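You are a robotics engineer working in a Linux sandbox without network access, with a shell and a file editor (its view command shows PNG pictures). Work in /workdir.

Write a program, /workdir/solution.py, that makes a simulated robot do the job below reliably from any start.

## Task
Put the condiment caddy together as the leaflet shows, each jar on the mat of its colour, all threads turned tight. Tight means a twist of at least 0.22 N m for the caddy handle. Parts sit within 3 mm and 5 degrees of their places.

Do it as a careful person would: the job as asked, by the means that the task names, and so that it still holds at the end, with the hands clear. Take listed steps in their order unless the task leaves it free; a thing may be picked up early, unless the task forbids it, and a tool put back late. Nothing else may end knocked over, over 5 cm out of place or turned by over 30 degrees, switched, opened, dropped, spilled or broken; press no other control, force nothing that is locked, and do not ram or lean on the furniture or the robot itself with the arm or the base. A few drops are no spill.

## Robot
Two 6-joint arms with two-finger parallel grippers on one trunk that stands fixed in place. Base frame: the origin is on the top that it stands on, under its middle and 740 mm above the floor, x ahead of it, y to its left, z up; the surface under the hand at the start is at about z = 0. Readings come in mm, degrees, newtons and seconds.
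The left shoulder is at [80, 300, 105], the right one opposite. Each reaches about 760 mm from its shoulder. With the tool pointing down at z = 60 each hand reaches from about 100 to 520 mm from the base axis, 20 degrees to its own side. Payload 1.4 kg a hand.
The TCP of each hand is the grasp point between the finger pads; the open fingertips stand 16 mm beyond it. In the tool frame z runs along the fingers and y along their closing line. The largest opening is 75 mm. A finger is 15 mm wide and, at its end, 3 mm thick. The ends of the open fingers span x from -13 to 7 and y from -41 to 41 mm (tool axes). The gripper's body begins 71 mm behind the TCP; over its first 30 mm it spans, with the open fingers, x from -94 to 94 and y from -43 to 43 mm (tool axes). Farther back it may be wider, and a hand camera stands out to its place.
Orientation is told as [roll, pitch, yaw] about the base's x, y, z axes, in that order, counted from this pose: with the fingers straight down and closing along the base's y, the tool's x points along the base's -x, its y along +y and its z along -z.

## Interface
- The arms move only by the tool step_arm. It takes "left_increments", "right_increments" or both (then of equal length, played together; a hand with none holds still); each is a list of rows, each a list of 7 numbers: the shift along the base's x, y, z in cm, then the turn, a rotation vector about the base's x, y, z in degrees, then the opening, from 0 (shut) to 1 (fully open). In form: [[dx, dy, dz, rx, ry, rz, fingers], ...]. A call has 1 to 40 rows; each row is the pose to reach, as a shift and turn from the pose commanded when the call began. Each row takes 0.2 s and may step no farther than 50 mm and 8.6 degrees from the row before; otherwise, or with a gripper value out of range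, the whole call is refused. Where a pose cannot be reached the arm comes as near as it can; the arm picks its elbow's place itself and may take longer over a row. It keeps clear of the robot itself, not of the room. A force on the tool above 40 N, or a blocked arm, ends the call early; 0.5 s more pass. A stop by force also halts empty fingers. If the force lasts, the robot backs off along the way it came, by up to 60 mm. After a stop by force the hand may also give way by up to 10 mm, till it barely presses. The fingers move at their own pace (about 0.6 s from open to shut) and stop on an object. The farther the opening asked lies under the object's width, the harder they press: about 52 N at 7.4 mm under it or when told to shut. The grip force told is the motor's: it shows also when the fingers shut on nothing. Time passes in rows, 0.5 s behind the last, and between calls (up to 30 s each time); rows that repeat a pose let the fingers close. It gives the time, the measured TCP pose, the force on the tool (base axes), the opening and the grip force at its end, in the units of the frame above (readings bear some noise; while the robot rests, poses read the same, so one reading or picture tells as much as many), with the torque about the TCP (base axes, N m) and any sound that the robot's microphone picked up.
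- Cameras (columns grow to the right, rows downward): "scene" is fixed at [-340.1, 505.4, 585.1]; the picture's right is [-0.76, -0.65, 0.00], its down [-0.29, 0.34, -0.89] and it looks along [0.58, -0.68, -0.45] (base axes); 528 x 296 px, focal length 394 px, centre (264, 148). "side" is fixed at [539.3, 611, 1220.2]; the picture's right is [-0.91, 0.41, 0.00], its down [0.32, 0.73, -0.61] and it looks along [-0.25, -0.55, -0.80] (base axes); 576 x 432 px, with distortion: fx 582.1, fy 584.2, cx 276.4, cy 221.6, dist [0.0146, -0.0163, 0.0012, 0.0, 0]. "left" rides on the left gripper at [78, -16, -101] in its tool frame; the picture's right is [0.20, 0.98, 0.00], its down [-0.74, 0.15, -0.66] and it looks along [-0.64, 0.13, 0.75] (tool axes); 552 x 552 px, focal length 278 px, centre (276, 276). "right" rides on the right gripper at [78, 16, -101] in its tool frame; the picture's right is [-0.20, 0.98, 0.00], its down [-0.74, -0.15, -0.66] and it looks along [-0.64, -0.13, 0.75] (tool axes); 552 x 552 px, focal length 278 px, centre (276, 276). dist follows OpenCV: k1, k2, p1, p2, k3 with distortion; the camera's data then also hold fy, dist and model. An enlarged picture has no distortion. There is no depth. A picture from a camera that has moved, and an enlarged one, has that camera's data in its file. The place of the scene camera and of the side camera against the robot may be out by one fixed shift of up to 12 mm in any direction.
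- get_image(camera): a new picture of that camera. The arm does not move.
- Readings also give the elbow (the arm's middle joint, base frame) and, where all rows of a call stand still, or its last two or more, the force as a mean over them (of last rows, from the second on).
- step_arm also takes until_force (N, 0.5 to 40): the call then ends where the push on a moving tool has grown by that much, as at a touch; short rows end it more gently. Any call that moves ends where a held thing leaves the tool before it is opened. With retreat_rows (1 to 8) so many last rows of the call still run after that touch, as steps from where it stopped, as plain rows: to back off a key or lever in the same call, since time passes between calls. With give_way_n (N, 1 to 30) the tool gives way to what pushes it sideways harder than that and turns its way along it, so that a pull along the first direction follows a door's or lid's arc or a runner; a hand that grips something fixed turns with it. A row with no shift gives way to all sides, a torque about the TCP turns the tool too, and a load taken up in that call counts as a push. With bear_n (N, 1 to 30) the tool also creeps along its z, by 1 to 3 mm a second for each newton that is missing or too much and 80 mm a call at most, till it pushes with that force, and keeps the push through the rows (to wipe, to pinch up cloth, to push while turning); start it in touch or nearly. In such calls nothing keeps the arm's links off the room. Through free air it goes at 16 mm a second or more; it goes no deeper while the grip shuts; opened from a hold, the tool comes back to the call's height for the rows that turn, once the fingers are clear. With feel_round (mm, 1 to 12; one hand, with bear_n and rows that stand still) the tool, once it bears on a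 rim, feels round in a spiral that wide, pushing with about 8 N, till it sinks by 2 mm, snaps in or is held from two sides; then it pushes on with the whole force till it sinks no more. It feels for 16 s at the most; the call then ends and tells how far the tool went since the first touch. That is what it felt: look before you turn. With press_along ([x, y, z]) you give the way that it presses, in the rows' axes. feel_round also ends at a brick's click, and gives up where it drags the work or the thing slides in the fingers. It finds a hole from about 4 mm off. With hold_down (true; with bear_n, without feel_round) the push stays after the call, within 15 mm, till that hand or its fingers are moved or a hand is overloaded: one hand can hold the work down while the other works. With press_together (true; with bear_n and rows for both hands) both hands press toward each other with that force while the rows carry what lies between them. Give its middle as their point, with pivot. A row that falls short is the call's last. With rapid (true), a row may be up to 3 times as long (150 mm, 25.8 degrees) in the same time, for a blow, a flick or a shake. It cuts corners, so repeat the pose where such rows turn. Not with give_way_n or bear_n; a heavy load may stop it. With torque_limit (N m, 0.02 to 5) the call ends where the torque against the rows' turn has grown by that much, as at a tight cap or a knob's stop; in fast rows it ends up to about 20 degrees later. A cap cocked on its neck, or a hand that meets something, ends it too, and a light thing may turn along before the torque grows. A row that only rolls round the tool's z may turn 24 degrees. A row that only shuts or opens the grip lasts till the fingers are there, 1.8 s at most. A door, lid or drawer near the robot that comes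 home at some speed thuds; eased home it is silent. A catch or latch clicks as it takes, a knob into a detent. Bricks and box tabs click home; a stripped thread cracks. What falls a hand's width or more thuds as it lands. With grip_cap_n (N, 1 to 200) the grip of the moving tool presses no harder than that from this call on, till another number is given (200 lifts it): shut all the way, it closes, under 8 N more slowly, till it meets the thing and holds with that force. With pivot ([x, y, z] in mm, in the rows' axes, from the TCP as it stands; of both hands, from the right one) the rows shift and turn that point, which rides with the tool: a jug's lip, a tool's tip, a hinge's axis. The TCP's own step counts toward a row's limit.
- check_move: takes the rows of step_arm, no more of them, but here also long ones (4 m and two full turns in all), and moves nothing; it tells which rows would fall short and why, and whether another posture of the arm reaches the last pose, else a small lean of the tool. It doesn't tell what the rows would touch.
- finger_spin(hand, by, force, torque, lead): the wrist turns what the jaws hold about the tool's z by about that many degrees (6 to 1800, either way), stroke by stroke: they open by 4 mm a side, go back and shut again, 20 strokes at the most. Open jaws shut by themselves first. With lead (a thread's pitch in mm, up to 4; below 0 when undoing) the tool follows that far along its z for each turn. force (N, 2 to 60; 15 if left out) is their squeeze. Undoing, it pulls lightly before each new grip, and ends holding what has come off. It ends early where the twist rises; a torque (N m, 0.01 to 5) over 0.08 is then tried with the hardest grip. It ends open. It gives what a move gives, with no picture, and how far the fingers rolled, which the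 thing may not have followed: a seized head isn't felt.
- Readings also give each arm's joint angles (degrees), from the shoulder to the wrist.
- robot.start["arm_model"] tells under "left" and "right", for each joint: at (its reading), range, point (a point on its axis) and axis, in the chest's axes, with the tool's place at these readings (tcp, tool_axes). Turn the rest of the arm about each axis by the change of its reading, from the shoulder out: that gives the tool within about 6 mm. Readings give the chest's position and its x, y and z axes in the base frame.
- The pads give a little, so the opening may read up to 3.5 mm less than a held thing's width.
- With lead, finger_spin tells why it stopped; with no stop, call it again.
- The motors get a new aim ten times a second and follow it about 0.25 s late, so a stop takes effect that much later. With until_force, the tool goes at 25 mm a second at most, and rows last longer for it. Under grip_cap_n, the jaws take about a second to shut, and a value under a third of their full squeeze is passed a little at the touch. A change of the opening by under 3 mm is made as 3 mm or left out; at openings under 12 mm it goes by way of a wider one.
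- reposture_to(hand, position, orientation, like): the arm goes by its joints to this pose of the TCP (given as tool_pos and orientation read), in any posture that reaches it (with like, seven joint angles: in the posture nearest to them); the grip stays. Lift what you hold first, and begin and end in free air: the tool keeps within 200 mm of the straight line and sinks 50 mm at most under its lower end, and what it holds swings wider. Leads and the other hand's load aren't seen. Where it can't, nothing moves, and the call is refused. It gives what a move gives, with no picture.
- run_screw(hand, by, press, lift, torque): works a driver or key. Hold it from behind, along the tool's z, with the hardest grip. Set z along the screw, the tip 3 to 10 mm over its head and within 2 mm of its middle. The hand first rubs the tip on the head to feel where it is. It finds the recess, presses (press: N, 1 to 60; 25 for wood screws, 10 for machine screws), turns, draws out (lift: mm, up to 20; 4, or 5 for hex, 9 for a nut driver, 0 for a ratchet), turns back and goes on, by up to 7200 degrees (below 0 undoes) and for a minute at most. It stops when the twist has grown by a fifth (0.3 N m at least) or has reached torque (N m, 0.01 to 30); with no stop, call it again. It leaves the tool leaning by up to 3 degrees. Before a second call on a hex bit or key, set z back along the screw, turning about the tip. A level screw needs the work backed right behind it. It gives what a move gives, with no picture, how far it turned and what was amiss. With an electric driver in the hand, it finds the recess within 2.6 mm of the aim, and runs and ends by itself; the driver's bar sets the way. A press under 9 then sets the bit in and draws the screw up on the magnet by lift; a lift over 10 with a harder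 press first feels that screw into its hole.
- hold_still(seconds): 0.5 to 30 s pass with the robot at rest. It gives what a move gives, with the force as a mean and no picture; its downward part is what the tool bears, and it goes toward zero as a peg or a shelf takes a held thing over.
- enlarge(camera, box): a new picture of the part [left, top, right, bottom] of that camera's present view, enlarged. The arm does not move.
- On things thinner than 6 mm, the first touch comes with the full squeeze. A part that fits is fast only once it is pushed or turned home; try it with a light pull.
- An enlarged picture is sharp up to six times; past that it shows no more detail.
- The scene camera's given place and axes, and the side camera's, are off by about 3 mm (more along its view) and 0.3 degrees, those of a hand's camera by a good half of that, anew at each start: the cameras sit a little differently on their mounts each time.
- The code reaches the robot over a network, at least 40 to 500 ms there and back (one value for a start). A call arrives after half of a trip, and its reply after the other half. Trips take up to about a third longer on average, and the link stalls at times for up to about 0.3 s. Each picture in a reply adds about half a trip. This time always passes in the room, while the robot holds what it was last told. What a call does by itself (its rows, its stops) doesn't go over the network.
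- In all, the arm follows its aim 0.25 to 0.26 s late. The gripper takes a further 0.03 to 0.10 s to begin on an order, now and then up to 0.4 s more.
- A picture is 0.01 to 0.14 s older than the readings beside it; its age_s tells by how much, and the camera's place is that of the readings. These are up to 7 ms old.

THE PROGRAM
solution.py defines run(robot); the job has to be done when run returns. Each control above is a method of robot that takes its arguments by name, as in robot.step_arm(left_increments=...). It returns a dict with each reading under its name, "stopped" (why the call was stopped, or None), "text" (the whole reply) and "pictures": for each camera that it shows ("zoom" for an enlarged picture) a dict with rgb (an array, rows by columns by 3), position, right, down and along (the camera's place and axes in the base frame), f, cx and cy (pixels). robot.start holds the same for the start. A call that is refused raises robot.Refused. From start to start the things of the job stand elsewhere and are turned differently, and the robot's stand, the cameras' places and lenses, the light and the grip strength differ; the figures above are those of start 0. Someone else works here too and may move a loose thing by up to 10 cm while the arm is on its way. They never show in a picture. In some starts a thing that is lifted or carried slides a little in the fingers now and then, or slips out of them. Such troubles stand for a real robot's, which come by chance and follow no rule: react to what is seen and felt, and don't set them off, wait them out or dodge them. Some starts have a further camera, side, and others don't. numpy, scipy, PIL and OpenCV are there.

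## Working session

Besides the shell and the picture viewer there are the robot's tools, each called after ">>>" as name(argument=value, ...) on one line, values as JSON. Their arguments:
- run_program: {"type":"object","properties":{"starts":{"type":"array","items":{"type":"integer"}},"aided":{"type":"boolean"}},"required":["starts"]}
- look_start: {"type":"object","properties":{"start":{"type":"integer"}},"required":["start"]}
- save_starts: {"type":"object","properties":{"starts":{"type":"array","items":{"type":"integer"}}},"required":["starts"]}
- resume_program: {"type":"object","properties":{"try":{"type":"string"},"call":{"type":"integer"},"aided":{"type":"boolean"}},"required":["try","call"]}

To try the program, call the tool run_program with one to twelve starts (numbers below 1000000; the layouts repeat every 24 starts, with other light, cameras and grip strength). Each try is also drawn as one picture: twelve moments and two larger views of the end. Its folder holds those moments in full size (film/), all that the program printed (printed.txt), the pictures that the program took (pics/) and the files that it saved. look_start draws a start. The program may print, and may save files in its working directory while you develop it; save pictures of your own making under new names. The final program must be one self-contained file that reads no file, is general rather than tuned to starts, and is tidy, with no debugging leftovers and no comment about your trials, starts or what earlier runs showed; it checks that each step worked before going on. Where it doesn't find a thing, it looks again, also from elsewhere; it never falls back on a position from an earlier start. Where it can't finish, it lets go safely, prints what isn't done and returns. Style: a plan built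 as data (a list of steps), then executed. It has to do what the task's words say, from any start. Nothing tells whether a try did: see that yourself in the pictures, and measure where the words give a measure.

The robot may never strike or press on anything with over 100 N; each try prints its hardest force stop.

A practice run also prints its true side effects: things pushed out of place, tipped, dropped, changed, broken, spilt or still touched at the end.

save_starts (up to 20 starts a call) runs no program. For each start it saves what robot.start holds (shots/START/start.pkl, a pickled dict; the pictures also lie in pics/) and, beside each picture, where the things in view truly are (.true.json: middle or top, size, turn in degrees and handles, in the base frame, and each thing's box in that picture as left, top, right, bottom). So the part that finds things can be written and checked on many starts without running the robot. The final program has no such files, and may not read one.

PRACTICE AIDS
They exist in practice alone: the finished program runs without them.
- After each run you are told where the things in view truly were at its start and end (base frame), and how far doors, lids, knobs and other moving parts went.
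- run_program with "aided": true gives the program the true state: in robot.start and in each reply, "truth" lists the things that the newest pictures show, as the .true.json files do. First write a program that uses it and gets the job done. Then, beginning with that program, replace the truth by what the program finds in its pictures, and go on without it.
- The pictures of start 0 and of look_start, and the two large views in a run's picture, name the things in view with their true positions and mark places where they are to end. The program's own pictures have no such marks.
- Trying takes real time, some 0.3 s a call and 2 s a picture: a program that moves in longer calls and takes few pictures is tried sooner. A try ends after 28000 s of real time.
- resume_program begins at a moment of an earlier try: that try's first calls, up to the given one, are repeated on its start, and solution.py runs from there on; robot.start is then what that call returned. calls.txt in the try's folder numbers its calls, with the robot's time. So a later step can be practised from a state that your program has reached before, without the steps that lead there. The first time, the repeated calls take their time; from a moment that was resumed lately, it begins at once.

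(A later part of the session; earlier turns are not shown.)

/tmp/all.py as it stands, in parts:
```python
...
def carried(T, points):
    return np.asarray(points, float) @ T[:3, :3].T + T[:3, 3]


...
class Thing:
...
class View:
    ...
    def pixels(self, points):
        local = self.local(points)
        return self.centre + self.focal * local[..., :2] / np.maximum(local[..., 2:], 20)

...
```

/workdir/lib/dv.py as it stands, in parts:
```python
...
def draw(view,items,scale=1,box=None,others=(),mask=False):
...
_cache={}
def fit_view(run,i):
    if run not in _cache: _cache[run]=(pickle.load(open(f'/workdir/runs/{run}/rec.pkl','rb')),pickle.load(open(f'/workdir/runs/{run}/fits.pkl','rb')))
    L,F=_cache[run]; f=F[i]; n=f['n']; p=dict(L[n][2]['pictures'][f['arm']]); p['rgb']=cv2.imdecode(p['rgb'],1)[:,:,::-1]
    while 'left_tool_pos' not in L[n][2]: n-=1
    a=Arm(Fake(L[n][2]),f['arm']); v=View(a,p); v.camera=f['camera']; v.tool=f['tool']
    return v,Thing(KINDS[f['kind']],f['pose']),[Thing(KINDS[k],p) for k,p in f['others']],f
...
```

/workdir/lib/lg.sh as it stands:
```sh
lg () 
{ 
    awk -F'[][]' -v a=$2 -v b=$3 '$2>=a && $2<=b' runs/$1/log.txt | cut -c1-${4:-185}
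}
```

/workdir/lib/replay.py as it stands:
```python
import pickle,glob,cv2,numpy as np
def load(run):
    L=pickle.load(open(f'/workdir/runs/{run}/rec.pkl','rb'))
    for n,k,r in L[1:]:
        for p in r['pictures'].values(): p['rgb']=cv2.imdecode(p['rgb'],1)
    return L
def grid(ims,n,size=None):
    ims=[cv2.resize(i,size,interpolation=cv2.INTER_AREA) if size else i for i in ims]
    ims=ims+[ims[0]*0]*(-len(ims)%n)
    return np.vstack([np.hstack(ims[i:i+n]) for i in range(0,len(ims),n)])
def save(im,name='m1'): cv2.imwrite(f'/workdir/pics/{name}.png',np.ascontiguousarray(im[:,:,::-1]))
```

View /workdir/runs/025_start8/film.png

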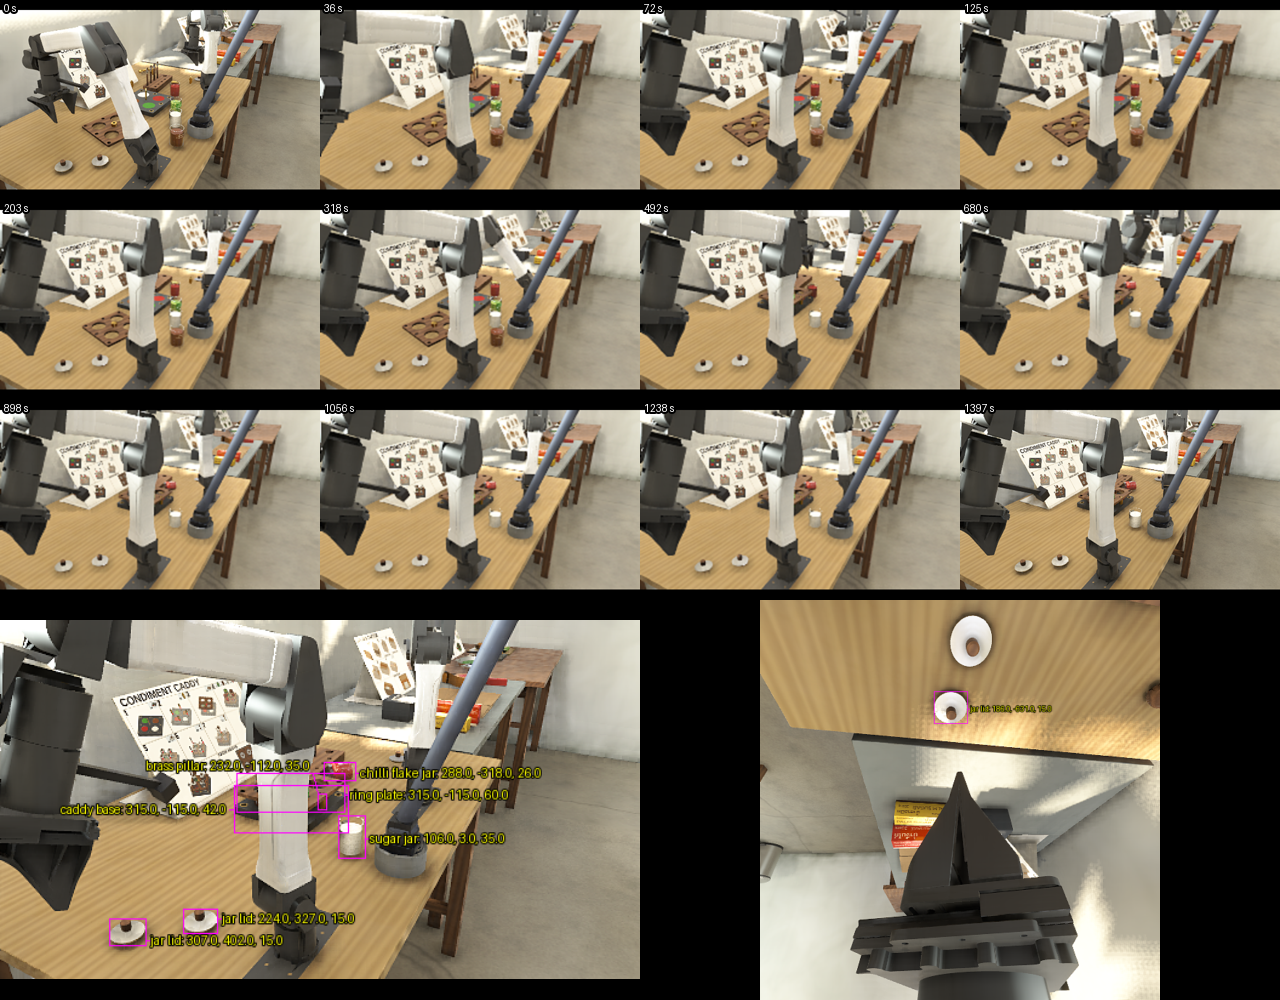

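```bash
cd /workdir && . lib/lg.sh; lg 025_start11 352 400 200 | grep -v "^\[[0-9]*\]     \(rack\|lid\|spoon\|handle\)" | head -60; cat lib/dv.py
```

```text
[352]     r 4 rows  at [ 176.2 -181.5  160.9] miss [ 1.6  1.6  0.5  0.4 -0.1 -0.1] F [0.9 1.3 0.7] T [-5.  2. -1.] w19.8 
[353]     r 2 rows  at [ 175.4 -182.   160.6] miss [ 0.8  1.   0.2  0.3 -0.4  0.1] F [1.8 0.6 1.8] T [ 0.  2. -3.] w19.8 
[354]     r 2 rows  at [ 175.4 -182.7  160.7] miss [ 0.8  0.4  0.3  0.3 -0.3 -0.2] F [-0.9 -0.1  0.2] T [ 1. -2.  0.] w19.8 
[355]     r 5 rows {'until_force': 12.0} at [ 174.8 -183.1  156.7] miss [ 0.2 -0.   8.3  0.6 -0.9  0. ] F [1.9 1.2 9. ] T [-6.  1. -2.] w19.8 
[356] TRUTHMOVE ring plate [ 249. -273.   68.] 7
[356]     r 4 rows {'until_force': 12.0} at [ 173.7 -181.7  153.2] miss [-0.8  1.4  4.8  0.9 -0.3  0.2] F [ 0.1  1.7 13.4] T [-7. -5. -3.] w19.8 
[357] NOTE stopped in row 5 (right hand): the force on the tool changed by as much as was asked; the commanded pose now lies on the row's line, as far along as the tool got ["stopped in row 5 (right h
[357]     r 11 rows {'until_force': 12.0} at [ 177.7 -178.9  151.9] miss [ 3.1  4.2 40.5  2.6 -1.7  0.3] F [ 0.5 -0.5 -0.2] T [5. 1. 4.] w19.4 True
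[358]     r 5 rows  at [ 169.6 -186.9  166. ] miss [-3.2 -2.2  0.6 -0.7  0.9  0. ] F [-0.3 -0.6  0.8] T [ 8. -3.  0.] w19.4 
[359]     r 2 rows  at [ 173.1 -184.6  166.2] miss [ 0.3  0.2  0.8 -0.2 -0.  -0.1] F [-0.4  0.2 -0.8] T [ 5.  1. -2.] w19.4 
[360]   fit#125 spoon held q0.80 moved [-0.2 -0.6  2.6 -1.3  3.1  0.5] at [ 172.7 -190.6   65.1] err [ 5.7  4.6 -0.9] tilt 10 yaw -2 | taken
[360]   fit#126 ring plate  q0.70 moved [ 1.1 -1.3 -0.  -0.  -0.   0.6] at [ 250.7 -273.1   48.4] err [ 1.7  1.  -0.5] tilt 0 yaw -0
[361]     r 4 rows  at [ 173.3 -186.8  158.6] miss [ 0.7 -0.7  0.9  0.3 -0.2 -0.2] F [0.2 1.5 2.2] T [-3.  3.  0.] w19.4 
[362]     r 2 rows  at [ 172.8 -186.3  158.1] miss [ 0.2 -0.3  0.4  0.2 -0.3 -0. ] F [-0.8 -0.6  2.9] T [-5.  0.  2.] w19.4 
[363]     r 5 rows {'until_force': 12.0} at [ 171.7 -186.5  153.8] miss [-0.9 -0.5  8.1  0.6 -0.8  0.2] F [1.1 0.4 8.3] T [-11.   5.   1.] w19.4 
[364]     r 4 rows {'until_force': 12.0} at [ 173.  -186.4  150.9] miss [ 0.4 -0.3  5.2  0.2 -0.4  0. ] F [-0.8 -0.5 16.6] T [-19.   1.  -3.] w19.4 
[365]     r 11 rows {'until_force': 12.0} at [ 174.3 -179.4   93.4] miss [  1.7   6.7 -15.3   0.    0.9  -0.2] F [-0.2 -0.2  0.6] T [ 6. -3. -5.] w17.3 
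[365] SNAP put t=626
[365] CRANK -15 120
[366] TRUTHMOVE condiment spoon [ 173. -285.   62.] 89
[366] NOTE stopped in row 19 (right hand): the held thing left the tool; the commanded pose is now the measured one ['stopped in row 19 (right hand): the held thing left the tool; the commanded pose i
[366] TROUBLE the right arm was stopped: stopped in row 19 (right hand): the held thing left the tool; the commanded pose is now the measured one
[367]     r 2 rows  at [ 167.  -197.9   95.4] miss [-0.1  0.   0.  -0.  -0.   0.2] F [-0.1  0.7 -0.7] T [ 2.  2. -2.] w35.0 
[368]     r 6 rows  at [ 166.9 -196.6  155. ] miss [-0.1  1.2 -0.4  0.2  0.3 -0.1] F [ 0.1 -1.4 -2.9] T [ 4. -5.  4.] w35.0 
[369]     r 5 rows  at [ 166.2 -196.6  195.8] miss [-0.8  0.   0.8 -0.  -0.2  0.1] F [ 1.6 -2.1 -3.1] T [-2.  5.  5.] w35.0 
[370]     r 11 rows  at [ 179.9 -183.8  201.3] miss [ 3.3  0.8  1.2 -0.4 -0.  -0.4] F [-3.3  0.7 -3.3] T [ -4. -10.   2.] w0.0 
[372]     r 10 rows  at [ 173.7 -185.2  219.6] miss [-2.8 -0.6 -0.4 -0.2 -0.1  0.5] F [-0.6 -0.7 -1.2] T [ 3. -2.  2.] w0.0 
[374]     r 10 rows  at [ 177.  -185.3  201.1] miss [ 0.5 -0.7  1.1  0.2  0.3 -0.5] F [1.  0.4 0.9] T [-1. -3.  2.] w0.0 
[376]     r 9 rows  at [ 278.4 -456.6  149.8] miss [ 3.9 -2.2 -0.2 -1.  -0.4  0. ] F [-2.1  2.1 -2.1] T [ 0. -4. -5.] w0.0 
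[378]     r 13 rows  at [ 302.4 -478.7  146.8] miss [-4.6 -0.9 -3.2 -0.  -0.  -0.1] F [ 2.  -1.3  1.6] T [ 6.  4. -1.] w0.0 
[379] confirm spoon [ 339.4 -501.1    8.4] False
[379] stock 3 views; missing ['spoon']
[380]     r 7 rows  at [ 149.6 -574.4  254.8] miss [ 1.7  1.5  2.3 -0.1 -0.1 -0.2] F [-0.7  3.3 -4.6] T [-1. -1. -4.] w0.0 
[381]     l 23 rows  at [ 24.  -55.5 267.7] miss [-2.4  1.5 -1.3  0.1  0.1 -0.2] F [ 0.7 -1.  -0.3] T [ 1.  0. -2.] w0.0 
[383]     l 7 rows  at [238.6  -9.5 272.9] miss [ 1.5 -0.1  1.6 -0.2  0.   0.4] F [-2.4  1.6 -3.2] T [-1.  1.  3.] w0.0 
[385]     l 7 rows  at [382.1 149.5 271.7] miss [-0.5 -1.  -1.4  0.1 -0.1 -0.5] F [-0.9  0.2 -2.1] T [-5. -4. -3.] w0.0 
[387]     l 7 rows  at [409.6 364.8 275. ] miss [-0.4 -0.1  1.3  0.  -0.   0.3] F [-0.3 -1.4 -2.4] T [ -3. -10.  -1.] w0.0 
[389]     l 7 rows  at [310.8 558.2 274.6] miss [ 1.4  2.   1.7  0.   0.  -0.1] F [-1.1 -2.1 -1.8] T [ 1.  3. -3.] w0.0 
[391]     l 32 rows  at [202.5 627.1 266. ] miss [-0.5 -0.3 -2.1  0.4 -0.1  0.1] F [-2.9 -1.8 -2.5] T [ 0. -5. -3.] w0.0 
[393]     l 7 rows  at [363.5 484.9 270. ] miss [-0.1  0.6  0.4 -0.   0.2 -0.1] F [-1.3  0.7 -0.4] T [ 2. -1.  2.] w0.0 
[395]     l 7 rows  at [411.9 277.  269.7] miss [-1.1  2.  -0.  -0.2 -0.   0.1] F [-1.1  2.4 -1.1] T [ 0. -4.  2.] w0.0 
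[397]     l 7 rows  at [334.6  74.5 269.1] miss [ 1.1 -0.6  0.5  0.1 -0.3  0.1] F [ 1.8 -2.5  2.1] T [ 2.  5. -2.] w0.0 
[399]     l 7 rows  at [184.6 -34.  267.5] miss [ 1.2 -0.8  0.6  0.3  0.  -0. ] F [ 1.5  3.4 -3.6] T [-4.  6. -2.] w0.0 
import sys,pickle,json,time; sys.path.insert(0,'/workdir/lib')
import glob
from replay import *
import types
S=types.ModuleType('S'); sys.modules['S']=S
exec(compile(''.join(open(f).read() for f in sorted(glob.glob('/workdir/src/*.py'))),'/tmp/all.py','exec'),S.__dict__)
open('/tmp/all.py','w').write(''.join(open(f).read() for f in sorted(glob.glob('/workdir/src/*.py'))))
globals().update({k:v for k,v in S.__dict__.items() if not k.startswith('__')})
np.set_printoptions(precision=1,suppress=True,linewidth=170)
def pad(e): return np.insert(e,12,[0,0]) if len(e)==18 else e
class Fake:
    def __init__(s,start): s.start=start
def views_of(run):
    L=load(run); r=Fake(L[0][2]); arms={n:Arm(r,n) for n in SIDES}; V=[]
    for n,k,rep in L[1:]:
        if 'left_tool_pos' in rep:
            for a in arms.values(): a.read(rep)
        for c,p in rep['pictures'].items():
            if c in arms: V.append(View(arms[c],p))
    return arms,V,L
def draw(view,items,scale=1,box=None,others=(),mask=False):
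    im=np.clip(view.rgb,0,255).astype(np.uint8)
    if mask: im=(im*(0.75+0.25*view.clear[...,None])).astype(np.uint8); im[...,2]=np.where(view.clear<1,np.minimum(im[...,2].astype(int)+40,255),im[...,2])
    x0,y0,x1,y1=box or (0,0,552,552)
    im=cv2.resize(np.pad(im,((300,300),(300,300),(0,0)))[y0+300:y1+300,x0+300:x1+300],None,fx=scale,fy=scale,interpolation=cv2.INTER_CUBIC)
    for t in items:
        o=view.outline(t,[x for x in list(items)+list(others) if x is not t])
        for p in (view.pixels(carried(t.pose,o.points))-(x0,y0))*scale: cv2.circle(im,(int(p[0]),int(p[1])),1 if scale>2 else 0,(255,0,255) if scale>1 else (0,0,255),-1)
    return im
def crop(view,t,size=200,others=(),margin=1.25):
    px=np.concatenate([view.pixels(carried(t.pose,s.corners)) for s in t.kind.solids]); c=(px.min(0)+px.max(0))/2; h=int(min((px.max(0)-px.min(0)).max()/2*margin+4,290))
    x,y=np.clip(c,0,552).astype(int)
    return cv2.resize(draw(view,[t],size/(2*h),(x-h,y-h,x+h,y+h),others),(size,size))
def truth_of(st):
    out=[]
    for c in ('side','scene','left','right'):
        try: th=json.load(open(f'/workdir/shots/{st}/pics/000_{c}.true.json'))['things']
        except Exception: continue
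        for t in th:
            if not any(t['centre']==o['centre'] for o in out): out.append(t)
    return out
def near_truth(tr,t):
    c=carried(t.pose,np.concatenate([s.corners for s in t.kind.solids])); c=(c.min(0)+c.max(0))/2
    o=min(tr,key=lambda o:np.hypot(*(c[:2]-o['centre'][:2]))); d=c[:2]-o['centre'][:2]
    return f"{o['name'][:14]} {d}" if np.hypot(*d)<25 else f'? {c[:2]}'
def calibrated(run):
    arms,V,L=views_of(run); arms=list(arms.values())
    import os
    f=f'/tmp/cal_{run}.pkl'
    if not os.path.exists(f):
        recs=[base_record(v,r) for v in V for r in [base_in(v)] if r]
        B=calibrate(arms,recs); pickle.dump((B,[a.errors for a in arms]),open(f,'wb'))
    B,E=pickle.load(open(f,'rb'))
    for a,e in zip(arms,E): a.errors=e
    for v in V: v.camera=v.camera_with(v.arm.errors)
    return arms,V,Thing(BASE,B)
KINDS={k.name:k for k in [BASE,PLATE,RACK,HANDLE,LID,PILLAR,SPOON,LEAFLET,*JARS.values()]}
_cache={}
def fit_view(run,i):
    if run not in _cache: _cache[run]=(pickle.load(open(f'/workdir/runs/{run}/rec.pkl','rb')),pickle.load(open(f'/workdir/runs/{run}/fits.pkl','rb')))
    L,F=_cache[run]; f=F[i]; n=f['n']; p=dict(L[n][2]['pictures'][f['arm']]); p['rgb']=cv2.imdecode(p['rgb'],1)[:,:,::-1]
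    while 'left_tool_pos' not in L[n][2]: n-=1
    a=Arm(Fake(L[n][2]),f['arm']); v=View(a,p); v.camera=f['camera']; v.tool=f['tool']
    return v,Thing(KINDS[f['kind']],f['pose']),[Thing(KINDS[k],p) for k,p in f['others']],f
def show_fits(run,ids,size=330,cols=5,margin=1.3):
    ims=[]
    for i in ids:
        v,t,o,f=fit_view(run,i); im=crop(v,t,size,o,margin); cv2.putText(im,f"{i} q{f['q']:.2f}",(3,14),0,.5,(0,255,255)); ims.append(im)
    save(grid(ims,cols))

def views_new(run,upto=10**9):
    L=pickle.load(open(f'/workdir/runs/{run}/rec.pkl','rb')); r=Fake(L[min(L)][2]); arms={n:Arm(r,n) for n in SIDES}; V=[]
    sn=pickle.load(open(f'/workdir/runs/{run}/snaps.pkl','rb'))
    if sn:
        for a,s in zip(arms.values(),pickle.loads(sn[min(sn)])['arms']): a.errors=pad(s['errors'])
    for n in sorted(L)[1:]:
        if n>upto: break
        rep=L[n][2]
        if 'left_tool_pos' in rep:
            for a in arms.values(): a.read(rep)
        for c,p in rep['pictures'].items():
            if c in arms: v=View(arms[c],{**p,'rgb':cv2.imdecode(p['rgb'],1)[:,:,::-1]}); v.n=n; v.tool=arms[c].tool; V.append(v)
    return arms,V,L
def snap_things(run,n=None):
    sn=pickle.load(open(f'/workdir/runs/{run}/snaps.pkl','rb')); d=pickle.loads(sn[n or min(sn)])
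    return [Thing(KINDS[k],p) for k,p in d['things']]
def rectified(view,pose,ur=(-20,20),vr=(0,130),s=6,facing=True,step=5):
    """the plane through a thing's axis"""
    up=pose[:3,2]; u=pose[:3,0]
    if facing: u=unit(np.cross(pose[:3,3]-view.camera[:3,3],up))
    us,vs=np.meshgrid(np.arange(ur[0],ur[1],1/s),np.arange(vr[1],vr[0],-1/s))
    im=np.clip(cv2.remap(view.rgb,(view.pixels(pose[:3,3]+us[...,None]*u+vs[...,None]*up)-0.5).astype(np.float32),None,cv2.INTER_CUBIC),0,255).astype(np.uint8); g=im.copy()
    for a in range(int(np.ceil(ur[0]/step))*step,ur[1],step):
        x=int(round((a-ur[0])*s)); cv2.line(g,(x,0),(x,9999),(0,0,255),1)
    for a in range(int(np.ceil(vr[0]/step))*step,vr[1],step):
        y=int(round((vr[1]-a)*s)); cv2.line(g,(0,y),(9999,y),(0,0,255),1)
        if a%(2*step)==0: cv2.putText(im,str(a),(0,y-2),0,0.4,(255,0,0),1)
    return cv2.addWeighted(im,0.8,g,0.2,0)
def pics(run,ns):
    L=pickle.load(open(f'/workdir/runs/{run}/rec.pkl','rb'))
    return [cv2.imdecode(p['rgb'],1)[:,:,::-1] for n in ns for p in L[n][2]['pictures'].values()]
```

```bash
cd /workdir && . lib/lg.sh; grep -n "CARRY\|TROUBLE" runs/025_start9/log.txt | tail -14 | cut -c1-200; grep "handle" runs/025_start9/log.txt | head -3; echo; grep -h "TROUBLE" runs/025_start{0,4,6,9}/log.txt | head -8
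```

```text
541:[455] CARRY handle l 3.1 [151.  30.] [281.  -4.  30.  -0.] [190.  -5.  30.   0.] 
542:[455] TROUBLE the right arm finds no clear way
544:[456] TROUBLE the right arm finds no clear way
546:[457] TROUBLE the right arm finds no clear way
548:[458] TROUBLE the right arm finds no clear way
550:[459] TROUBLE the right arm finds no clear way
552:[460] TROUBLE the right arm finds no clear way
554:[461] TROUBLE the right arm finds no clear way
556:[462] TROUBLE the right arm finds no clear way
558:[463] TROUBLE the right arm finds no clear way
559:[463] TROUBLE handle has been tried too often
561:[464] TROUBLE the right arm finds no clear way
562:[464] TROUBLE the right arm finds no clear way
563:[464] TROUBLE the right arm finds no clear way
[45] stock 20 views; missing ['handle', 'lid', 'green jar', 'brown jar', 'red jar', 'white jar', 'pillar']
[91]     handle [ 445.2 -321.8   13.2] -140 86 
[131]     handle [ 442.9 -312.3   13.2] -140 86 

[288] TROUBLE the lid is off its seat
[485] TROUBLE the right arm cannot reach a pose on its way
[96] TROUBLE the base is not where it should be
[449] TROUBLE the left arm cannot reach a pose on its way
[114] TROUBLE the pillar is not where it should be
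[455] TROUBLE the right arm finds no clear way
[456] TROUBLE the right arm finds no clear way
[457] TROUBLE the right arm finds no clear way
```

```bash
cd /workdir && . lib/lg.sh; lg 025_start11 328 352 230; echo; lg 025_start9 440 456 200
```

```text
[328]     r 2 rows  at [ 459.4 -414.7   32.9] miss [-0.1  0.2 -0.7  0.1  0.1  0. ] F [-0.2  0.1  1.2] T [-1. -3. -4.] w14.6 
[329]     r 6 rows  at [ 459.  -414.4   57.3] miss [-0.4  0.3 -3.7  0.3  0.4  0.1] F [ 0.1 -0.6  0.2] T [-4. -2. -1.] w14.4 
[330]   fit#109 lid held q0.87 moved [ 0.5 -0.2  2.5 -0.1  0.5 -0. ] at [ 458.5 -414.2   27.5] err [-0.4 -0.3  2.4] tilt 1 | taken
[331] TRUTHMOVE jar lid [ 298. -232.  131.] 1
[331]     r 20 rows  at [ 297.9 -232.2  148.3] miss [ 0.2  1.7  2.2  0.6 -0.1  0.2] F [2.  0.1 0.6] T [-1.  7. -3.] w14.6 
[332]   fit#110 lid held q0.95 moved [-0.2  0.2 -2.4  0.1 -1.1 -0. ] at [ 298.5 -231.8  116.1] err [ 0.3  0.1 -0. ] tilt 1 | taken
[332]   fit#111 ring plate  q0.71 moved [-0.6  0.7 -0.5 -0.1 -0.   0.1] at [ 249.2 -271.8   49. ] err [0.2 0.2 0.5] tilt 0 yaw -0
[333]     r 5 rows  at [ 297.7 -234.   132.1] miss [ 0.4 -1.   0.1  0.1 -0.   0.1] F [0.6 0.2 1.4] T [0. 3. 2.] w14.6 
[334]   fit#112 lid held q0.96 moved [ 0.   0.2  0.4  0.  -0.7  0. ] at [ 298.  -233.9  100.3] err [-0.1  0.1  0.2] tilt 1 | STEADY [ 0.   0.2  0.   0.  -0.   0. ] err [-0.3  0.  -0.1] tilt 1
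[334]   fit#113 ring plate  q0.71 moved [ 0.1 -0.2  0.1 -0.1 -0.   0. ] at [ 249.3 -272.    49.1] err [ 0.3 -0.   0.5] tilt 0 yaw 0
[335]     r 3 rows  at [ 297.1 -233.   127.6] miss [-0.3  0.3  0.6 -0.1  0.1  0.1] F [-1.2 -0.4  0.2] T [1. 4. 2.] w14.6 
[336]     r 5 rows {'until_force': 12.0} at [ 298.  -233.6  117.6] miss [ 0.7 -0.3  3.1  0.1 -0.2 -0.3] F [1.5 0.7 5.2] T [ 6. -7. -1.] w14.4 
[336] SNAP put t=582
[337]     r 2 rows  at [ 296.2 -234.   115. ] miss [-1.8 -0.4 -2.7 -0.1  0.4  0. ] F [0.3 0.7 0.6] T [-4.  7.  1.] w29.4 
[338]     r 6 rows  at [ 298.1 -233.2  171.1] miss [ 1.8  0.8 -3.9  0.   0.2  0.1] F [-1.  -0.4 -2.2] T [2. 0. 0.] w29.4 
[339]   fit#114 ring plate  q0.71 moved [ 0.2 -0.1 -0.4  0.  -0.1 -0.2] at [ 249.5 -272.1   48.8] err [ 0.5 -0.1  0.1] tilt 0 yaw -0
[339]   fit#115 lid  q0.99 moved [ 1.1  0.3  0.3  0.  -0.1  0. ] at [ 298.4 -233.1   85.7] err [ 0.4 -0.   0.6] tilt 0
[339] SNAP spoon 1 t=585
[339] CARRY spoon 1 r 7.5 [ 385. -494.] [377.  37.  11.  -0.] [165.  -7.  10.  -0.] 
[340]     r 11 rows  at [ 379.2 -496.7  173. ] miss [-3.8 -2.1  2.5  0.3 -0.1 -0.3] F [-3.1  1.8 -2. ] T [-2.  3.  0.] w35.4 
[341]   fit#116 rack  q0.89 moved [-0.7 -0.3  1.  -0.  -0.  -0.3] at [ 365.7 -545.1    0.5] 
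[341]   fit#117 spoon  q0.80 moved [ 0.1  0.1  0.   0.2  0.6 -0. ] at [ 385.  -494.8    8.5] err [ 1.1 -1.3 -0.2] tilt 0 yaw -0
[342]     r 5 rows  at [ 388.4 -492.8  139.8] miss [ 4.7  2.5 -1.8  0.1  0.1  0.1] F [ 2.  -0.4  0.9] T [ 3. -2.  0.] w35.4 
[343]     r 8 rows {'until_force': 12.0} at [ 382.5 -495.7  112.1] miss [-1.2 -0.3 -1.4 -0.  -0.   0.1] F [ 0.8 -0.5  0.4] T [ 1. -1. -1.] w35.4 
[344]   fit#118 rack  q0.80 moved [-0.5 -0.2 -0.1  0.  -0.  -0. ] at [ 365.2 -545.2    0.4] 
[344]   fit#119 spoon  q0.72 moved [ 0.1  0.1 -0.  -0.   0.1 -0. ] at [ 384.6 -494.9    8.5] err [ 0.7 -1.4 -0.3] tilt 0 yaw -0
[345]     r 2 rows  at [ 382.8 -495.5  112. ] miss [ 0.2  0.2 -0.1 -0.1 -0.  -0. ] F [1.5 0.6 0.7] T [ 1. -1.  2.] w19.8 
[346]     r 6 rows  at [ 382.7 -495.4  143.7] miss [-0.1  0.1  3.6 -0.1 -0.2 -0.1] F [-1.2  1.3 -1. ] T [ 1. -4.  0.] w19.8 
[347]   fit#120 spoon held q0.80 moved [ 0.1  0.3 -0.3 -0.8 -4.9 -1.7] at [ 393.9 -495.4   40.4] err [ 6.2 -1.   0.2] tilt 0 yaw -2 | taken
[348] TRUTHMOVE condiment spoon [ 175. -183.  135.] 1
[348]     r 22 rows  at [ 174.5 -184.7  178.1] miss [-0.5 -1.4 -3.9  0.1  0.  -0.1] F [0.2 0.4 2. ] T [-3. 10. -3.] w19.8 
[349]   fit#121 spoon held q0.85 moved [-0.1 -0.4  0.5  0.   1.3 -0.3] at [ 182.1 -178.    75.2] err [2.7 0.1 0.1] tilt 1 yaw -2 | STEADY [ 0.5 -0.6  0.  -0.1 -0.1 -0.9] err [ 3.9  0.8 -0.3] tilt 1 yaw -2
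[349]   fit#122 ring plate  q0.77 moved [ 0.1  0.3  0.2 -0.1 -0.   0.1] at [ 249.6 -271.8   49. ] err [0.6 0.2 0.2] tilt 0 yaw -0
[350]     r 4 rows  at [ 173.3 -184.8  166.5] miss [-1.5 -2.   0.4 -0.6  0.4  0.2] F [ 0.4 -1.2 -0.3] T [-1. -1. -1.] w19.8 
[351]   fit#123 spoon held q0.77 moved [-0.   0.1  0.3  0.2 -0.1  0.1] at [ 174.2 -184.9   62.9] err [4.7 3.3 0.1] tilt 5 yaw -2 | STEADY [-0.3  0.4  0.   0.1  0.1  0. ] err [ 4.7  3.3 -0.2] tilt 5 yaw -2
[351]   fit#124 ring plate  q0.72 moved [ 0.   0.  -0.6 -0.  -0.1  0.1] at [ 249.6 -271.8   48.4] err [ 0.6  0.2 -0.4] tilt 0 yaw 0
[352]     r 4 rows  at [ 176.2 -181.5  160.9] miss [ 1.6  1.6  0.5  0.4 -0.1 -0.1] F [0.9 1.3 0.7] T [-5.  2. -1.] w19.8 

[440]     r 5 rows  at [ 367.5 -391.5   51.4] miss [ 0.8 -1.1 -0.4  0.3  0.   0. ] F [0.7 0.6 0.6] T [0. 6. 0.] w47.0 
[441]     r 8 rows {'until_force': 12.0} at [ 365.5 -389.5   24.6] miss [-1.3  1.   0.8  0.1  0.2 -0.4] F [-0.1  0.8  0.4] T [3. 1. 0.] w47.0 
[442]   fit#165 handle  q0.49 moved [-0.2  0.8 -0.1 -0.   0.  -0. ] at [ 443.3 -321.8   12.9] 
[443]     r 2 rows  at [ 366.  -389.7   24. ] miss [ 0.5 -0.2 -0.6 -0.1 -0.1  0. ] F [-1.  -0.9  0.8] T [ 8. -6. -1.] w34.9 
[444]     r 6 rows  at [ 362.8 -388.4   47.5] miss [-3.2  1.2 -4.5  0.4  1.1 -0.1] F [-0.7  1.3 -1.6] T [-1. -1.  4.] w34.9 
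[445]   fit#166 handle held q0.70 moved [ 0.1 -0.   0.6 -0.   1.4 -0.4] at [ 440.1 -321.1   33.5]  | STEADY [ 0.4 -0.5 -0.  -0.  -0.  -0.4] 
[446]     r 24 rows  at [156.6  26.1 124.9] miss [ 2.7 -1.7 -2.5 -0.4 -1.3  1.9] F [-1.4 -0.3 -1.2] T [ 1. -6.  6.] w34.9 
[447]   fit#167 handle held q0.89 moved [-0.2  0.2 -0.  -0.2  1.8  0. ] at [151.9  29.   21.6]  | taken
[448]     r 5 rows  at [154.   25.9 111.3] miss [-0.1 -1.5 -0.1 -0.2  0.3 -0.1] F [ 4.2  2.1 -2.2] T [-6. -5.  4.] w34.9 
[449]   fit#168 handle held q0.90 moved [-0.3  0.   1.3 -0.2  0.2 -0. ] at [148.7  28.1   9.2]  | taken
[450]     r 4 rows  at [153.5  28.2 107.1] miss [-0.9  0.9  2.  -0.   0.2 -0.2] F [ 3.1  1.1 -1.1] T [-2.  1.  4.] w34.9 
[451]     r 2 rows  at [154.   28.1 104.7] miss [-0.3  0.9 -0.4 -0.1  0.3 -0. ] F [ 0.7 -0.4 -0.7] T [-2.  0.  0.] w34.9 
[452]     r 4 rows {'until_force': 12.0} at [154.9  27.4 104.5] miss [ 0.6  0.2  5.4  0.1  0.2 -0.2] F [0.5 1.  1. ] T [-8. -2.  4.] w34.9 
[452] SNAP put t=922
[453]     r 2 rows  at [154.2  27.2 101.9] miss [-0.7 -0.2 -2.6  0.2  0.1 -0.1] F [-1.1 -0.5  0. ] T [ 0.  4. -2.] w47.0 
[454]     r 7 rows  at [155.6  26.9 160.9] miss [ 1.3 -0.3 -1.1 -0.1  0.3  0.1] F [ 0.8 -0.3 -1.3] T [2. 0. 0.] w47.0 
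[455]   fit#169 handle  q0.83 moved [ 0.6  0.1 -0.  -0.   0.1 -0. ] at [150.6  30.1  -0. ] 
[455] CARRY handle l 3.1 [151.  30.] [281.  -4.  30.  -0.] [190.  -5.  30.   0.] 
[455] TROUBLE the right arm finds no clear way
[456]     l 5 rows  at [152.2 560.  286.1] miss [-0.5 -0.7 -0.3 -0.1  0.  -0.1] F [-0.1 -2.1 -4.1] T [ 7.  1. -3.] w34.9 
[456] TROUBLE the right arm finds no clear way
```

```bash
cd /workdir && . lib/lg.sh; lg 025_start0 275 290 200; echo; lg 025_start0 474 486 200; echo;  lg 025_start6 438 450 200; echo; lg 025_start9 108 115 200
```

```text
[275]   fit#90 lid  q0.77 moved [-0.1 -0.4 -0.2  0.1  0.1 -0. ] at [ 367.4 -744.1    0.5] err [-1.6 -3.2  0.5] tilt 0
[276]     r 2 rows  at [ 365.4 -740.1   34.6] miss [ 0.   0.2 -1.8  0.2  0.1  0. ] F [-0.8  1.9  0.1] T [4. 2. 0.] w14.2 
[277]     r 6 rows  at [ 365.  -738.8   59.6] miss [-0.4  1.3 -2.9  0.6  0.4  0. ] F [-0.5  1.3 -1.7] T [-1. -5.  3.] w14.2 
[278]   fit#91 lid held q0.84 moved [-0.2 -0.8  0.7 -0.1  1.9  0. ] at [ 365.6 -741.7   26. ] err [-2.2 -2.   0.7] tilt 1 | STEADY [-0.8 -0.5  0.  -0.1  0.2  0. ] err [-1.7 -2.9  0.4] tilt 1
[279] TRUTHMOVE jar lid [ 360. -225.  133.] 1
[279]     r 28 rows  at [ 357.2 -224.5  151. ] miss [ 1.  -0.7  1.5  0.1  0.1  0.2] F [ 1.9 -1.4  2.2] T [-3.  7.  1.] w14.5 
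[280]   fit#92 lid held q1.00 moved [-0.1  0.4 -1.8  0.1 -0.   0. ] at [ 361.8 -223.6  115.2] err [ 1.8  1.4 -2.8] tilt 1 | taken
[280]   fit#93 ring plate  q0.75 moved [-0.4  1.1 -0.1  0.1 -0.2  0.1] at [ 317.5 -265.5   48.9] err [-0.5  1.5  0.1] tilt 0 yaw -0
[281]     r 5 rows  at [ 354.7 -222.2  136.1] miss [-1.   0.7  0.7  0.2 -0.   0.2] F [ 1.5 -0.1  1.3] T [ 3. -3.  4.] w14.5 
[282]   fit#94 lid held q0.69 moved [ 0.2 -0.2  2.4  0.   8.1 -0. ] at [ 354.8 -222.9  102.4] err [-1.2 -0.6 -1.5] tilt 1 | taken
[282]   fit#95 ring plate  q0.78 moved [ 0.2 -0.5  0.2 -0.1 -0.1  0. ] at [ 317.7 -266.    49. ] err [-0.3  1.   0.3] tilt 0 yaw -0
[283]     r 4 rows  at [ 355.2 -224.5  127.7] miss [-0.6 -1.4 -0.5 -0.2 -0.2 -0.5] F [2.3 0.9 1.9] T [-1.  3. -1.] w14.5 
[284]     r 2 rows  at [ 355.1 -223.1  127.6] miss [-0.7  0.  -0.6  0.1 -0.1  0.2] F [0.7 0.8 0. ] T [ 0.  0. -2.] w14.5 
[285]     r 5 rows {'until_force': 12.0} at [ 359.1 -221.1  121.6] miss [ 3.4  2.1  6.   0.2 -0.9  0.3] F [ 0.6 -1.3  4.9] T [0. 6. 2.] w14.5 
[285] SNAP put t=490
[286]     r 2 rows  at [ 359.5 -221.3  121.9] miss [ 0.4 -0.2  0.3  0.  -0.1 -0.1] F [-0.5 -0.8 -0.4] T [ 0.  0. -4.] w29.5 
[287]     r 6 rows  at [ 356.4 -222.1  174.7] miss [-3.1 -0.9 -7.2 -0.3  1.  -0. ] F [-1.6 -0.8 -2.8] T [ 2. -4. -1.] w29.5 
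[288]   fit#96 ring plate  q0.63 moved [ 0.1 -0.2 -0.6  0.  -0.   0. ] at [ 317.8 -266.2   48.4] err [-0.2  0.7 -0.4] tilt 0 yaw -0
[288]   fit#97 lid  q0.83 moved [ 6.3  2.1 -0.3  0.  -0.   0. ] at [ 366.8 -220.5   85. ] err [ 2.8  0.5 -3.1] tilt 12
[288] TROUBLE the lid is off its seat
[289]     r 5 rows  at [ 356.8 -222.3  215.2] miss [ 0.4 -0.2  0.5  0.  -0.1 -0.1] F [-2.  -1.3 -3.9] T [-2. -7. -3.] w29.5 
[290]     r 10 rows  at [ 367.  -220.7  201.6] miss [ 0.2 -0.1  1.6  0.  -0.2 -0.4] F [-4.5 -0.2 -4. ] T [ 0. -3. -3.] w0.0 

[474]     r 3 rows  at [ 314.8 -267.6  195.2] miss [-0.2 -0.3 -0.1 -0.1  0.1  0. ] F [-1.1  0.2 -1. ] T [-7. -1. -3.] w34.5 
[475]     r 5 rows {'until_force': 12.0} at [ 314.3 -266.4  190. ] miss [-0.8  0.9  9.2  0.2 -0.9 -0.1] F [-1.  -1.1  6. ] T [-4. 26.  5.] w34.5 
[476]     r 4 rows {'until_force': 12.0} at [ 313.3 -267.8  189.3] miss [-1.8 -0.5  8.5  0.2 -1.7 -0.2] F [-3.6 -0.3 10.2] T [ 0. 37. -2.] w34.5 
[477]     r 5 rows  at [ 315.7 -267.2  190.1] miss [  8.1   0.1 -10.2   0.   -0.2  -0.3] F [-1.   0.1 -2.2] T [  2. -10.  -7.] w34.5 
[478]     r 2 rows  at [ 302.5 -267.6  193.8] miss [-5.  -0.3 -6.5 -0.5  2.7  0.2] F [ 0.3  0.  -1.4] T [ 0. -5. -1.] w34.5 
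[479]     r 2 rows  at [ 307.7 -267.1  202.6] miss [ 0.1  0.3  2.3  0.3 -0.5  0.2] F [-0.3  0.  -1.6] T [-2.  3. -3.] w34.5 
[480]   fit#186 handle held q0.84 moved [ 0.1 -0.  -0.6  0.1  0.9  0. ] at [ 311.6 -267.    93.2]  | taken
[480]   fit#187 ring plate  q0.73 moved [ 0.1  0.6 -0.1  0.   0.   0. ] at [ 318.  -266.3   50. ] err [-0.1  0.7  1.3] tilt 0 yaw -1
[481]     r 4 rows  at [ 306.5 -266.1  194.3] miss [-1.   0.6 -1.5  0.   0.5 -0. ] F [ 0.6 -1.7  0.1] T [2. 0. 4.] w34.5 
[482]     r 2 rows  at [ 307.3 -266.6  195.7] miss [-0.2  0.1 -0.2  0.   0.1  0. ] F [ 0.3  0.2 -1.5] T [-1.  1. -4.] w34.5 
[483]     r 5 rows {'until_force': 12.0} at [ 307.3 -266.7  181. ] miss [-0.2 -0.  -0.4  0.  -0.   0. ] F [ 0.5 -0.3  1.3] T [ 0.  0. -2.] w34.5 
[483] SNAP put t=796
[483] CRANK -65 75
[484]     r 4 rows  at [ 306.8 -266.5  178.4] miss [-0.5  0.2  2.4  0.  -0.2  0. ] F [1.1 0.5 3.4] T [-2. 13. -3.] w34.5 
[485]     r 11 rows  at [ 312.5 -257.   178.5] miss [-1.1  1.   0.1 -0.6  1.4  0.5] F [-2.1 -0.1 -0.9] T [ 1.  5. -2.] w34.5 
[485] TROUBLE the right arm cannot reach a pose on its way
[486]     r 2 rows  at [ 313.4 -257.9  178.6] miss [ 0.9 -0.9  0.1 -0.6 -0.5 -0.3] F [-0.7 -0.7 -0.3] T [ 2. 10.  1.] w46.5 

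[438]     l 5 rows {'until_force': 12.0} at [396.9 364.3 153.3] miss [-0.1 -0.   1.2 -0.1 -0.1  0. ] F [1.4 1.1 0.4] T [-1.  1. -4.] w20.0 
[439]     l 10 rows {'until_force': 12.0} at [397.  364.9 116.7] miss [-0.1  0.6  1.6  0.1 -0.2  0.2] F [0.1 0.3 2.6] T [-6.  9. -3.] w20.0 
[439] SNAP put t=748
[439] CRANK -95 100
[440]     l 2 rows  at [397.3 365.3 116.2] miss [ 0.3  0.4 -0.5  0.  -0.1  0. ] F [-0.8  0.6  0. ] T [-1.  3. -1.] w35.0 
[441]     l 6 rows  at [397.2 364.7 174.1] miss [ 0.  -0.7 -2.1  0.1  0.4 -0.1] F [-2.9  0.7 -3.7] T [-2. -7. -2.] w35.0 
[442]   fit#165 ring plate  q0.90 moved [-0.5 -0.7  0.3 -0.  -0.  -0.2] at [329.6 272.3  49.7] err [-0.5  0.3  0.9] tilt 0 yaw 0
[442]   fit#166 spoon  q0.84 moved [-0.2 -0.  -0.   0.4 -0.2  0. ] at [400.  364.8  12.5] err [-0.2 -1.   0.8] tilt 0 yaw -0
[442] SNAP spoon 4 t=751
[442] CARRY spoon 4 l 8.7 [441. -59.] [519.  44.  31.   0.] [180. -52.  30.   0.] 
[443]     l 13 rows  at [433.9 -58.3 172.6] miss [-0.5  0.5  0.5 -0.1 -0.1 -0. ] F [ 5.3 -5.6  3. ] T [ 8.  1. -5.] w35.0 
[444]   fit#167 rack  q0.94 moved [-1.1 -1.1  0.1 -0.1 -0.1 -0.1] at [415.6 -24.    0.8] 
[444]   fit#168 spoon  q0.82 moved [ 0.4  0.   0.  -0.4  1.2 -0. ] at [439.9 -59.9   9.1] err [-0.2 -0.1  0.3] tilt 0 yaw 0
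[445]     l 5 rows  at [435.3 -60.  146.4] miss [-0.4 -0.9  4.1 -0.5 -0.2  0. ] F [ 1.1 -1.8  1.4] T [-3. -3. -1.] w35.0 
[446]     l 9 rows {'until_force': 12.0} at [435.6 -59.6 109.3] miss [-0.1 -0.5 -5.   0.3  0.4 -0.1] F [-0.1 -2.1  0.5] T [ 2. -1.  1.] w35.0 
[447]   fit#169 rack  q0.88 moved [ 1.3  1.6 -0.4  0.   0.   0.1] at [417.  -22.3   0.4] 
[447]   fit#170 spoon  q0.81 moved [ 0.2 -0.1  0.  -0.1  0.4 -0. ] at [441.5 -58.3   8.7] err [ 1.7  1.7 -0.1] tilt 0 yaw 0
[448]     l 2 rows  at [438.5 -56.2 115.8] miss [ 0.5  1.1  1.8  0.3 -0.2  0. ] F [-1.8  1.1 -0.6] T [ 0. -1. -1.] w35.0 
[449]     l 2 rows  at [438.9 -56.4 115.4] miss [ 0.4 -0.1 -0.4 -0.3  0.2  0.1] F [ 0.9 -0.4 -0.1] T [ 1. -1. -1.] w20.0 
[449] TROUBLE the left arm cannot reach a pose on its way
[450]     l 5 rows  at [438.1 -55.3 149.4] miss [-0.7  1.  -6.   0.8  0.9  0. ] F [-3.5  4.6 -3.7] T [-1. -7. -1.] w20.0 

[108]     l 7 rows  at [312.5 222.5 101.1] miss [ 0.4 -0.4 -1.3 -0.1  0.1 -0. ] F [-0.3  1.2 -1.6] T [ 0. -4. -3.] w31.0 
[109]   fit#7 base  q0.99 moved [ 0.4 -0.2 -0.3 -0.  -0.3 -0. ] at [233.8 220.    0. ] err [-0.3 -1.  -0.9] tilt 0 yaw 0
[109]   fit#8 pillar  q1.00 moved [ 0.6 -0.8 -0.1 -0.   0.  -0. ] at [315.9 221.1  13.5] err [-0.1 -0.9  0.5] tilt 0
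[109] SNAP pillar 2 t=274
[109] CARRY pillar 2 l 5.1 [247.  60.] [303.  37.  10.   0.] [171.  16.  10.  -0.] 
[110]     l 8 rows  at [244.9  60.2  92.3] miss [-0.7 -0.6  2.4 -0.2 -0.5 -0.3] F [-0.3 -0.5  0.7] T [ 4.  3. -1.] w31.0 
[111]   fit#9 pillar  q1.00 moved [-0.7 -0.2 -0.  -0.   0.  -0. ] at [246.4  60.3  -0.2] err [ 0.4 -1.7 -0.2] tilt 0
[112]     l 5 rows  at [244.6  61.3  59.1] miss [-0.4  0.5 -0.7  0.1 -0.1  0. ] F [-0.1  0.   1.2] T [2. 0. 1.] w31.0 
[113]     l 8 rows {'until_force': 12.0} at [244.8  59.6  30.2] miss [-0.1 -1.2 -1.6  0.1 -0.1 -0.1] F [-1.6  2.3  0.7] T [ 4.  4. -3.] w31.0 
[114]   fit#10 pillar  q0.52 moved [ 1.7  0.7  0.   0.   0.  -0. ] at [248.   61.1  -0.1] err [ 2.  -0.9 -0.1] tilt 0
[114] TROUBLE the pillar is not where it should be
[115]     l 5 rows  at [244.7  60.9  69.3] miss [-0.2  1.3 -0.9  0.3  0.6  0.2] F [ 1.3 -0.6 -0.5] T [ 0. -6.  2.] w31.0 
```

```bash
cd /workdir && cat > /tmp/a.py <<'E'
import sys; sys.path.insert(0,'/workdir/lib')
from dv import *
ims=[]
for run,i in [('025_start11',120),('025_start11',121),('025_start11',123),('025_start0',94)]:
    v,t,o,f=fit_view(run,i)
    for p in (f['prior'],f['pose']):
        px=np.concatenate([v.pixels(carried(f['pose'],s.corners)) for s in t.kind.solids]); c=(px.min(0)+px.max(0))/2; h=int((px.max(0)-px.min(0)).max()/2*1.3+6); x,y=c.astype(int)
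        ims.append(cv2.resize(draw(v,[Thing(t.kind,p)],400/(2*h),(x-h,y-h,x+h,y+h),o),(400,400)))
save(grid(ims,4))
st=pickle.load(open('/workdir/shots/0/start.pkl','rb'))
print([j['range'] for j in st['arm_model']['left']['joints']] if 'joints' in st['arm_model']['left'] else st['arm_model']['left'])
E
timeout 300 python3 /tmp/a.py
```

```text
{'at': [0.43, 24.98, 0.0, 75.98, 80.61, 89.82, 0.41], 'range': [[-148.0, 173.0], [-88.0, 118.0], [0.0, 0.0], [2.0, 175.0], [-88.0, 88.0], [2.0, 178.0], [-118.0, 118.0]], 'point': [[60.0, 300.0, -40.9], [80.0, 299.8, 0.0], [80.0, 299.8, 0.0], [191.5, 299.0, 239.3], [443.4, 297.1, 251.6], [480.9, 296.8, 176.6], [440.4, 297.0, 142.4]], 'axis': [[0.0, 0.0, -1.0], [0.0075, 1.0, 0.0], [0.0, 0.0, 0.0], [0.0075, 1.0, 0.0], [0.0075, 1.0, 0.0], [0.9996, -0.0075, -0.0275], [0.0275, 0.0029, 0.9996]], 'slides': [False, False, False, False, False, False, False], 'tcp': [392.8, 296.7, 12.6], 'tool_axes': [[-0.9996, 0.0003, 0.0275], [0.0002, 1.0, -0.0029], [-0.0275, -0.0029, -0.9996]]}
```

View /workdir/pics/m1.png

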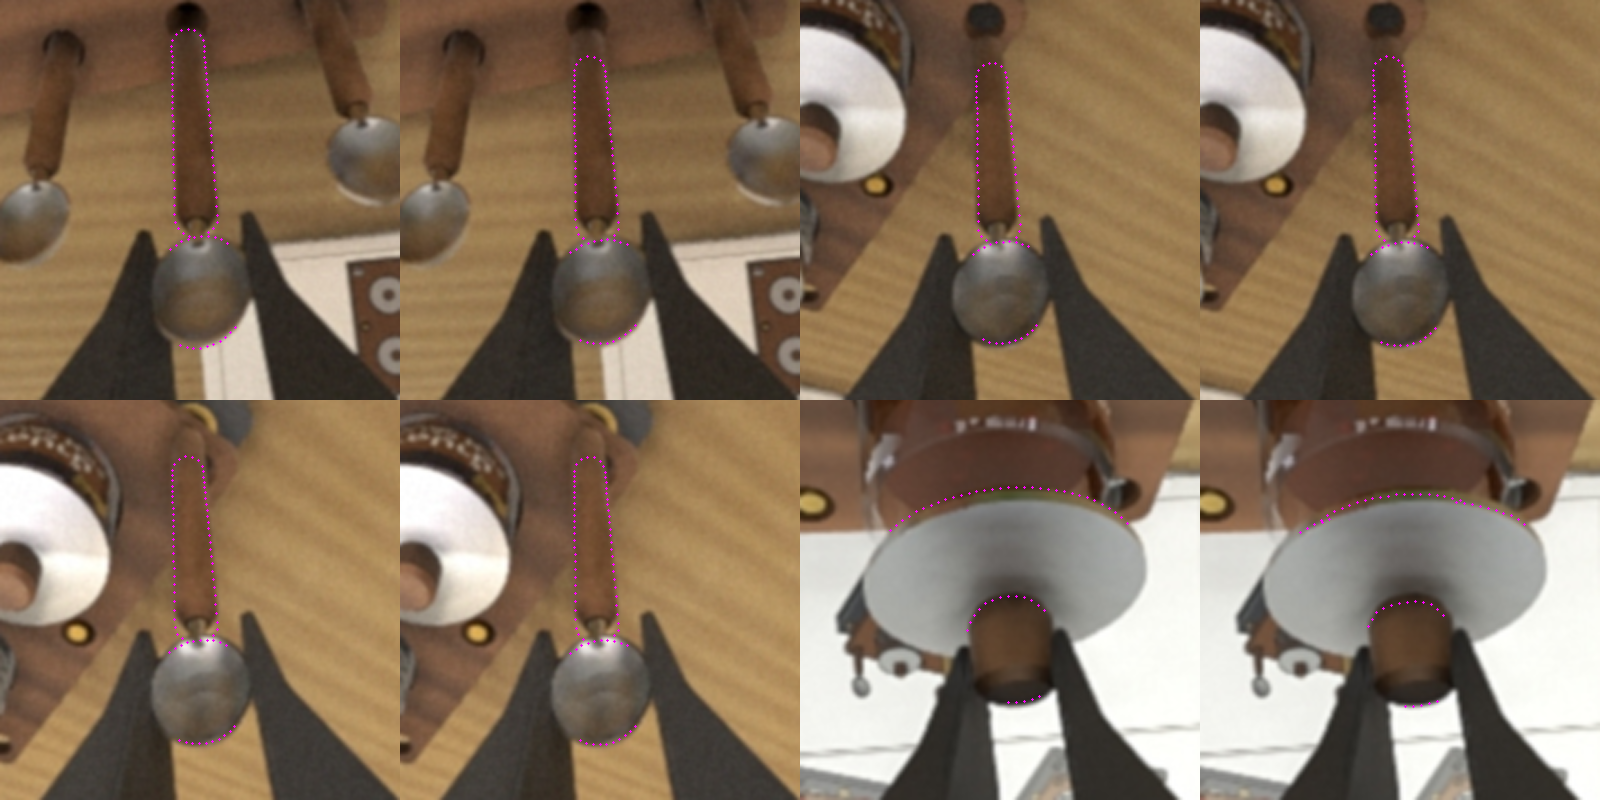

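```bash
cd /workdir && cat > /tmp/a.py <<'E'
import sys; sys.path.insert(0,'/workdir/lib')
from dv import *
ims=[]
run='025_start0'
v,t,o,f=fit_view(run,0)
import dv
F=dv._cache[run][1]
ids=[i for i,f in enumerate(F) if f['kind']=='lid' and f['held']]
print(ids)
for i in ids[:15]:
    v,t,o,f=fit_view(run,i)
    px=np.concatenate([v.pixels(carried(f['pose'],s.corners)) for s in t.kind.solids]); c=(px.min(0)+px.max(0))/2; h=int((px.max(0)-px.min(0)).max()/2*1.15); x,y=c.astype(int)
    im=cv2.resize(draw(v,[],300/(2*h),(x-h,y-h,x+h,y+h),o),(300,300))[:220]; cv2.putText(im,str(i),(3,14),0,.5,(0,255,255)); ims.append(im)
save(grid(ims,5))
E
timeout 300 python3 /tmp/a.py
```

```text
[82, 83, 85, 91, 92, 94, 100, 101, 103, 109, 110, 112, 118, 119, 121]
```

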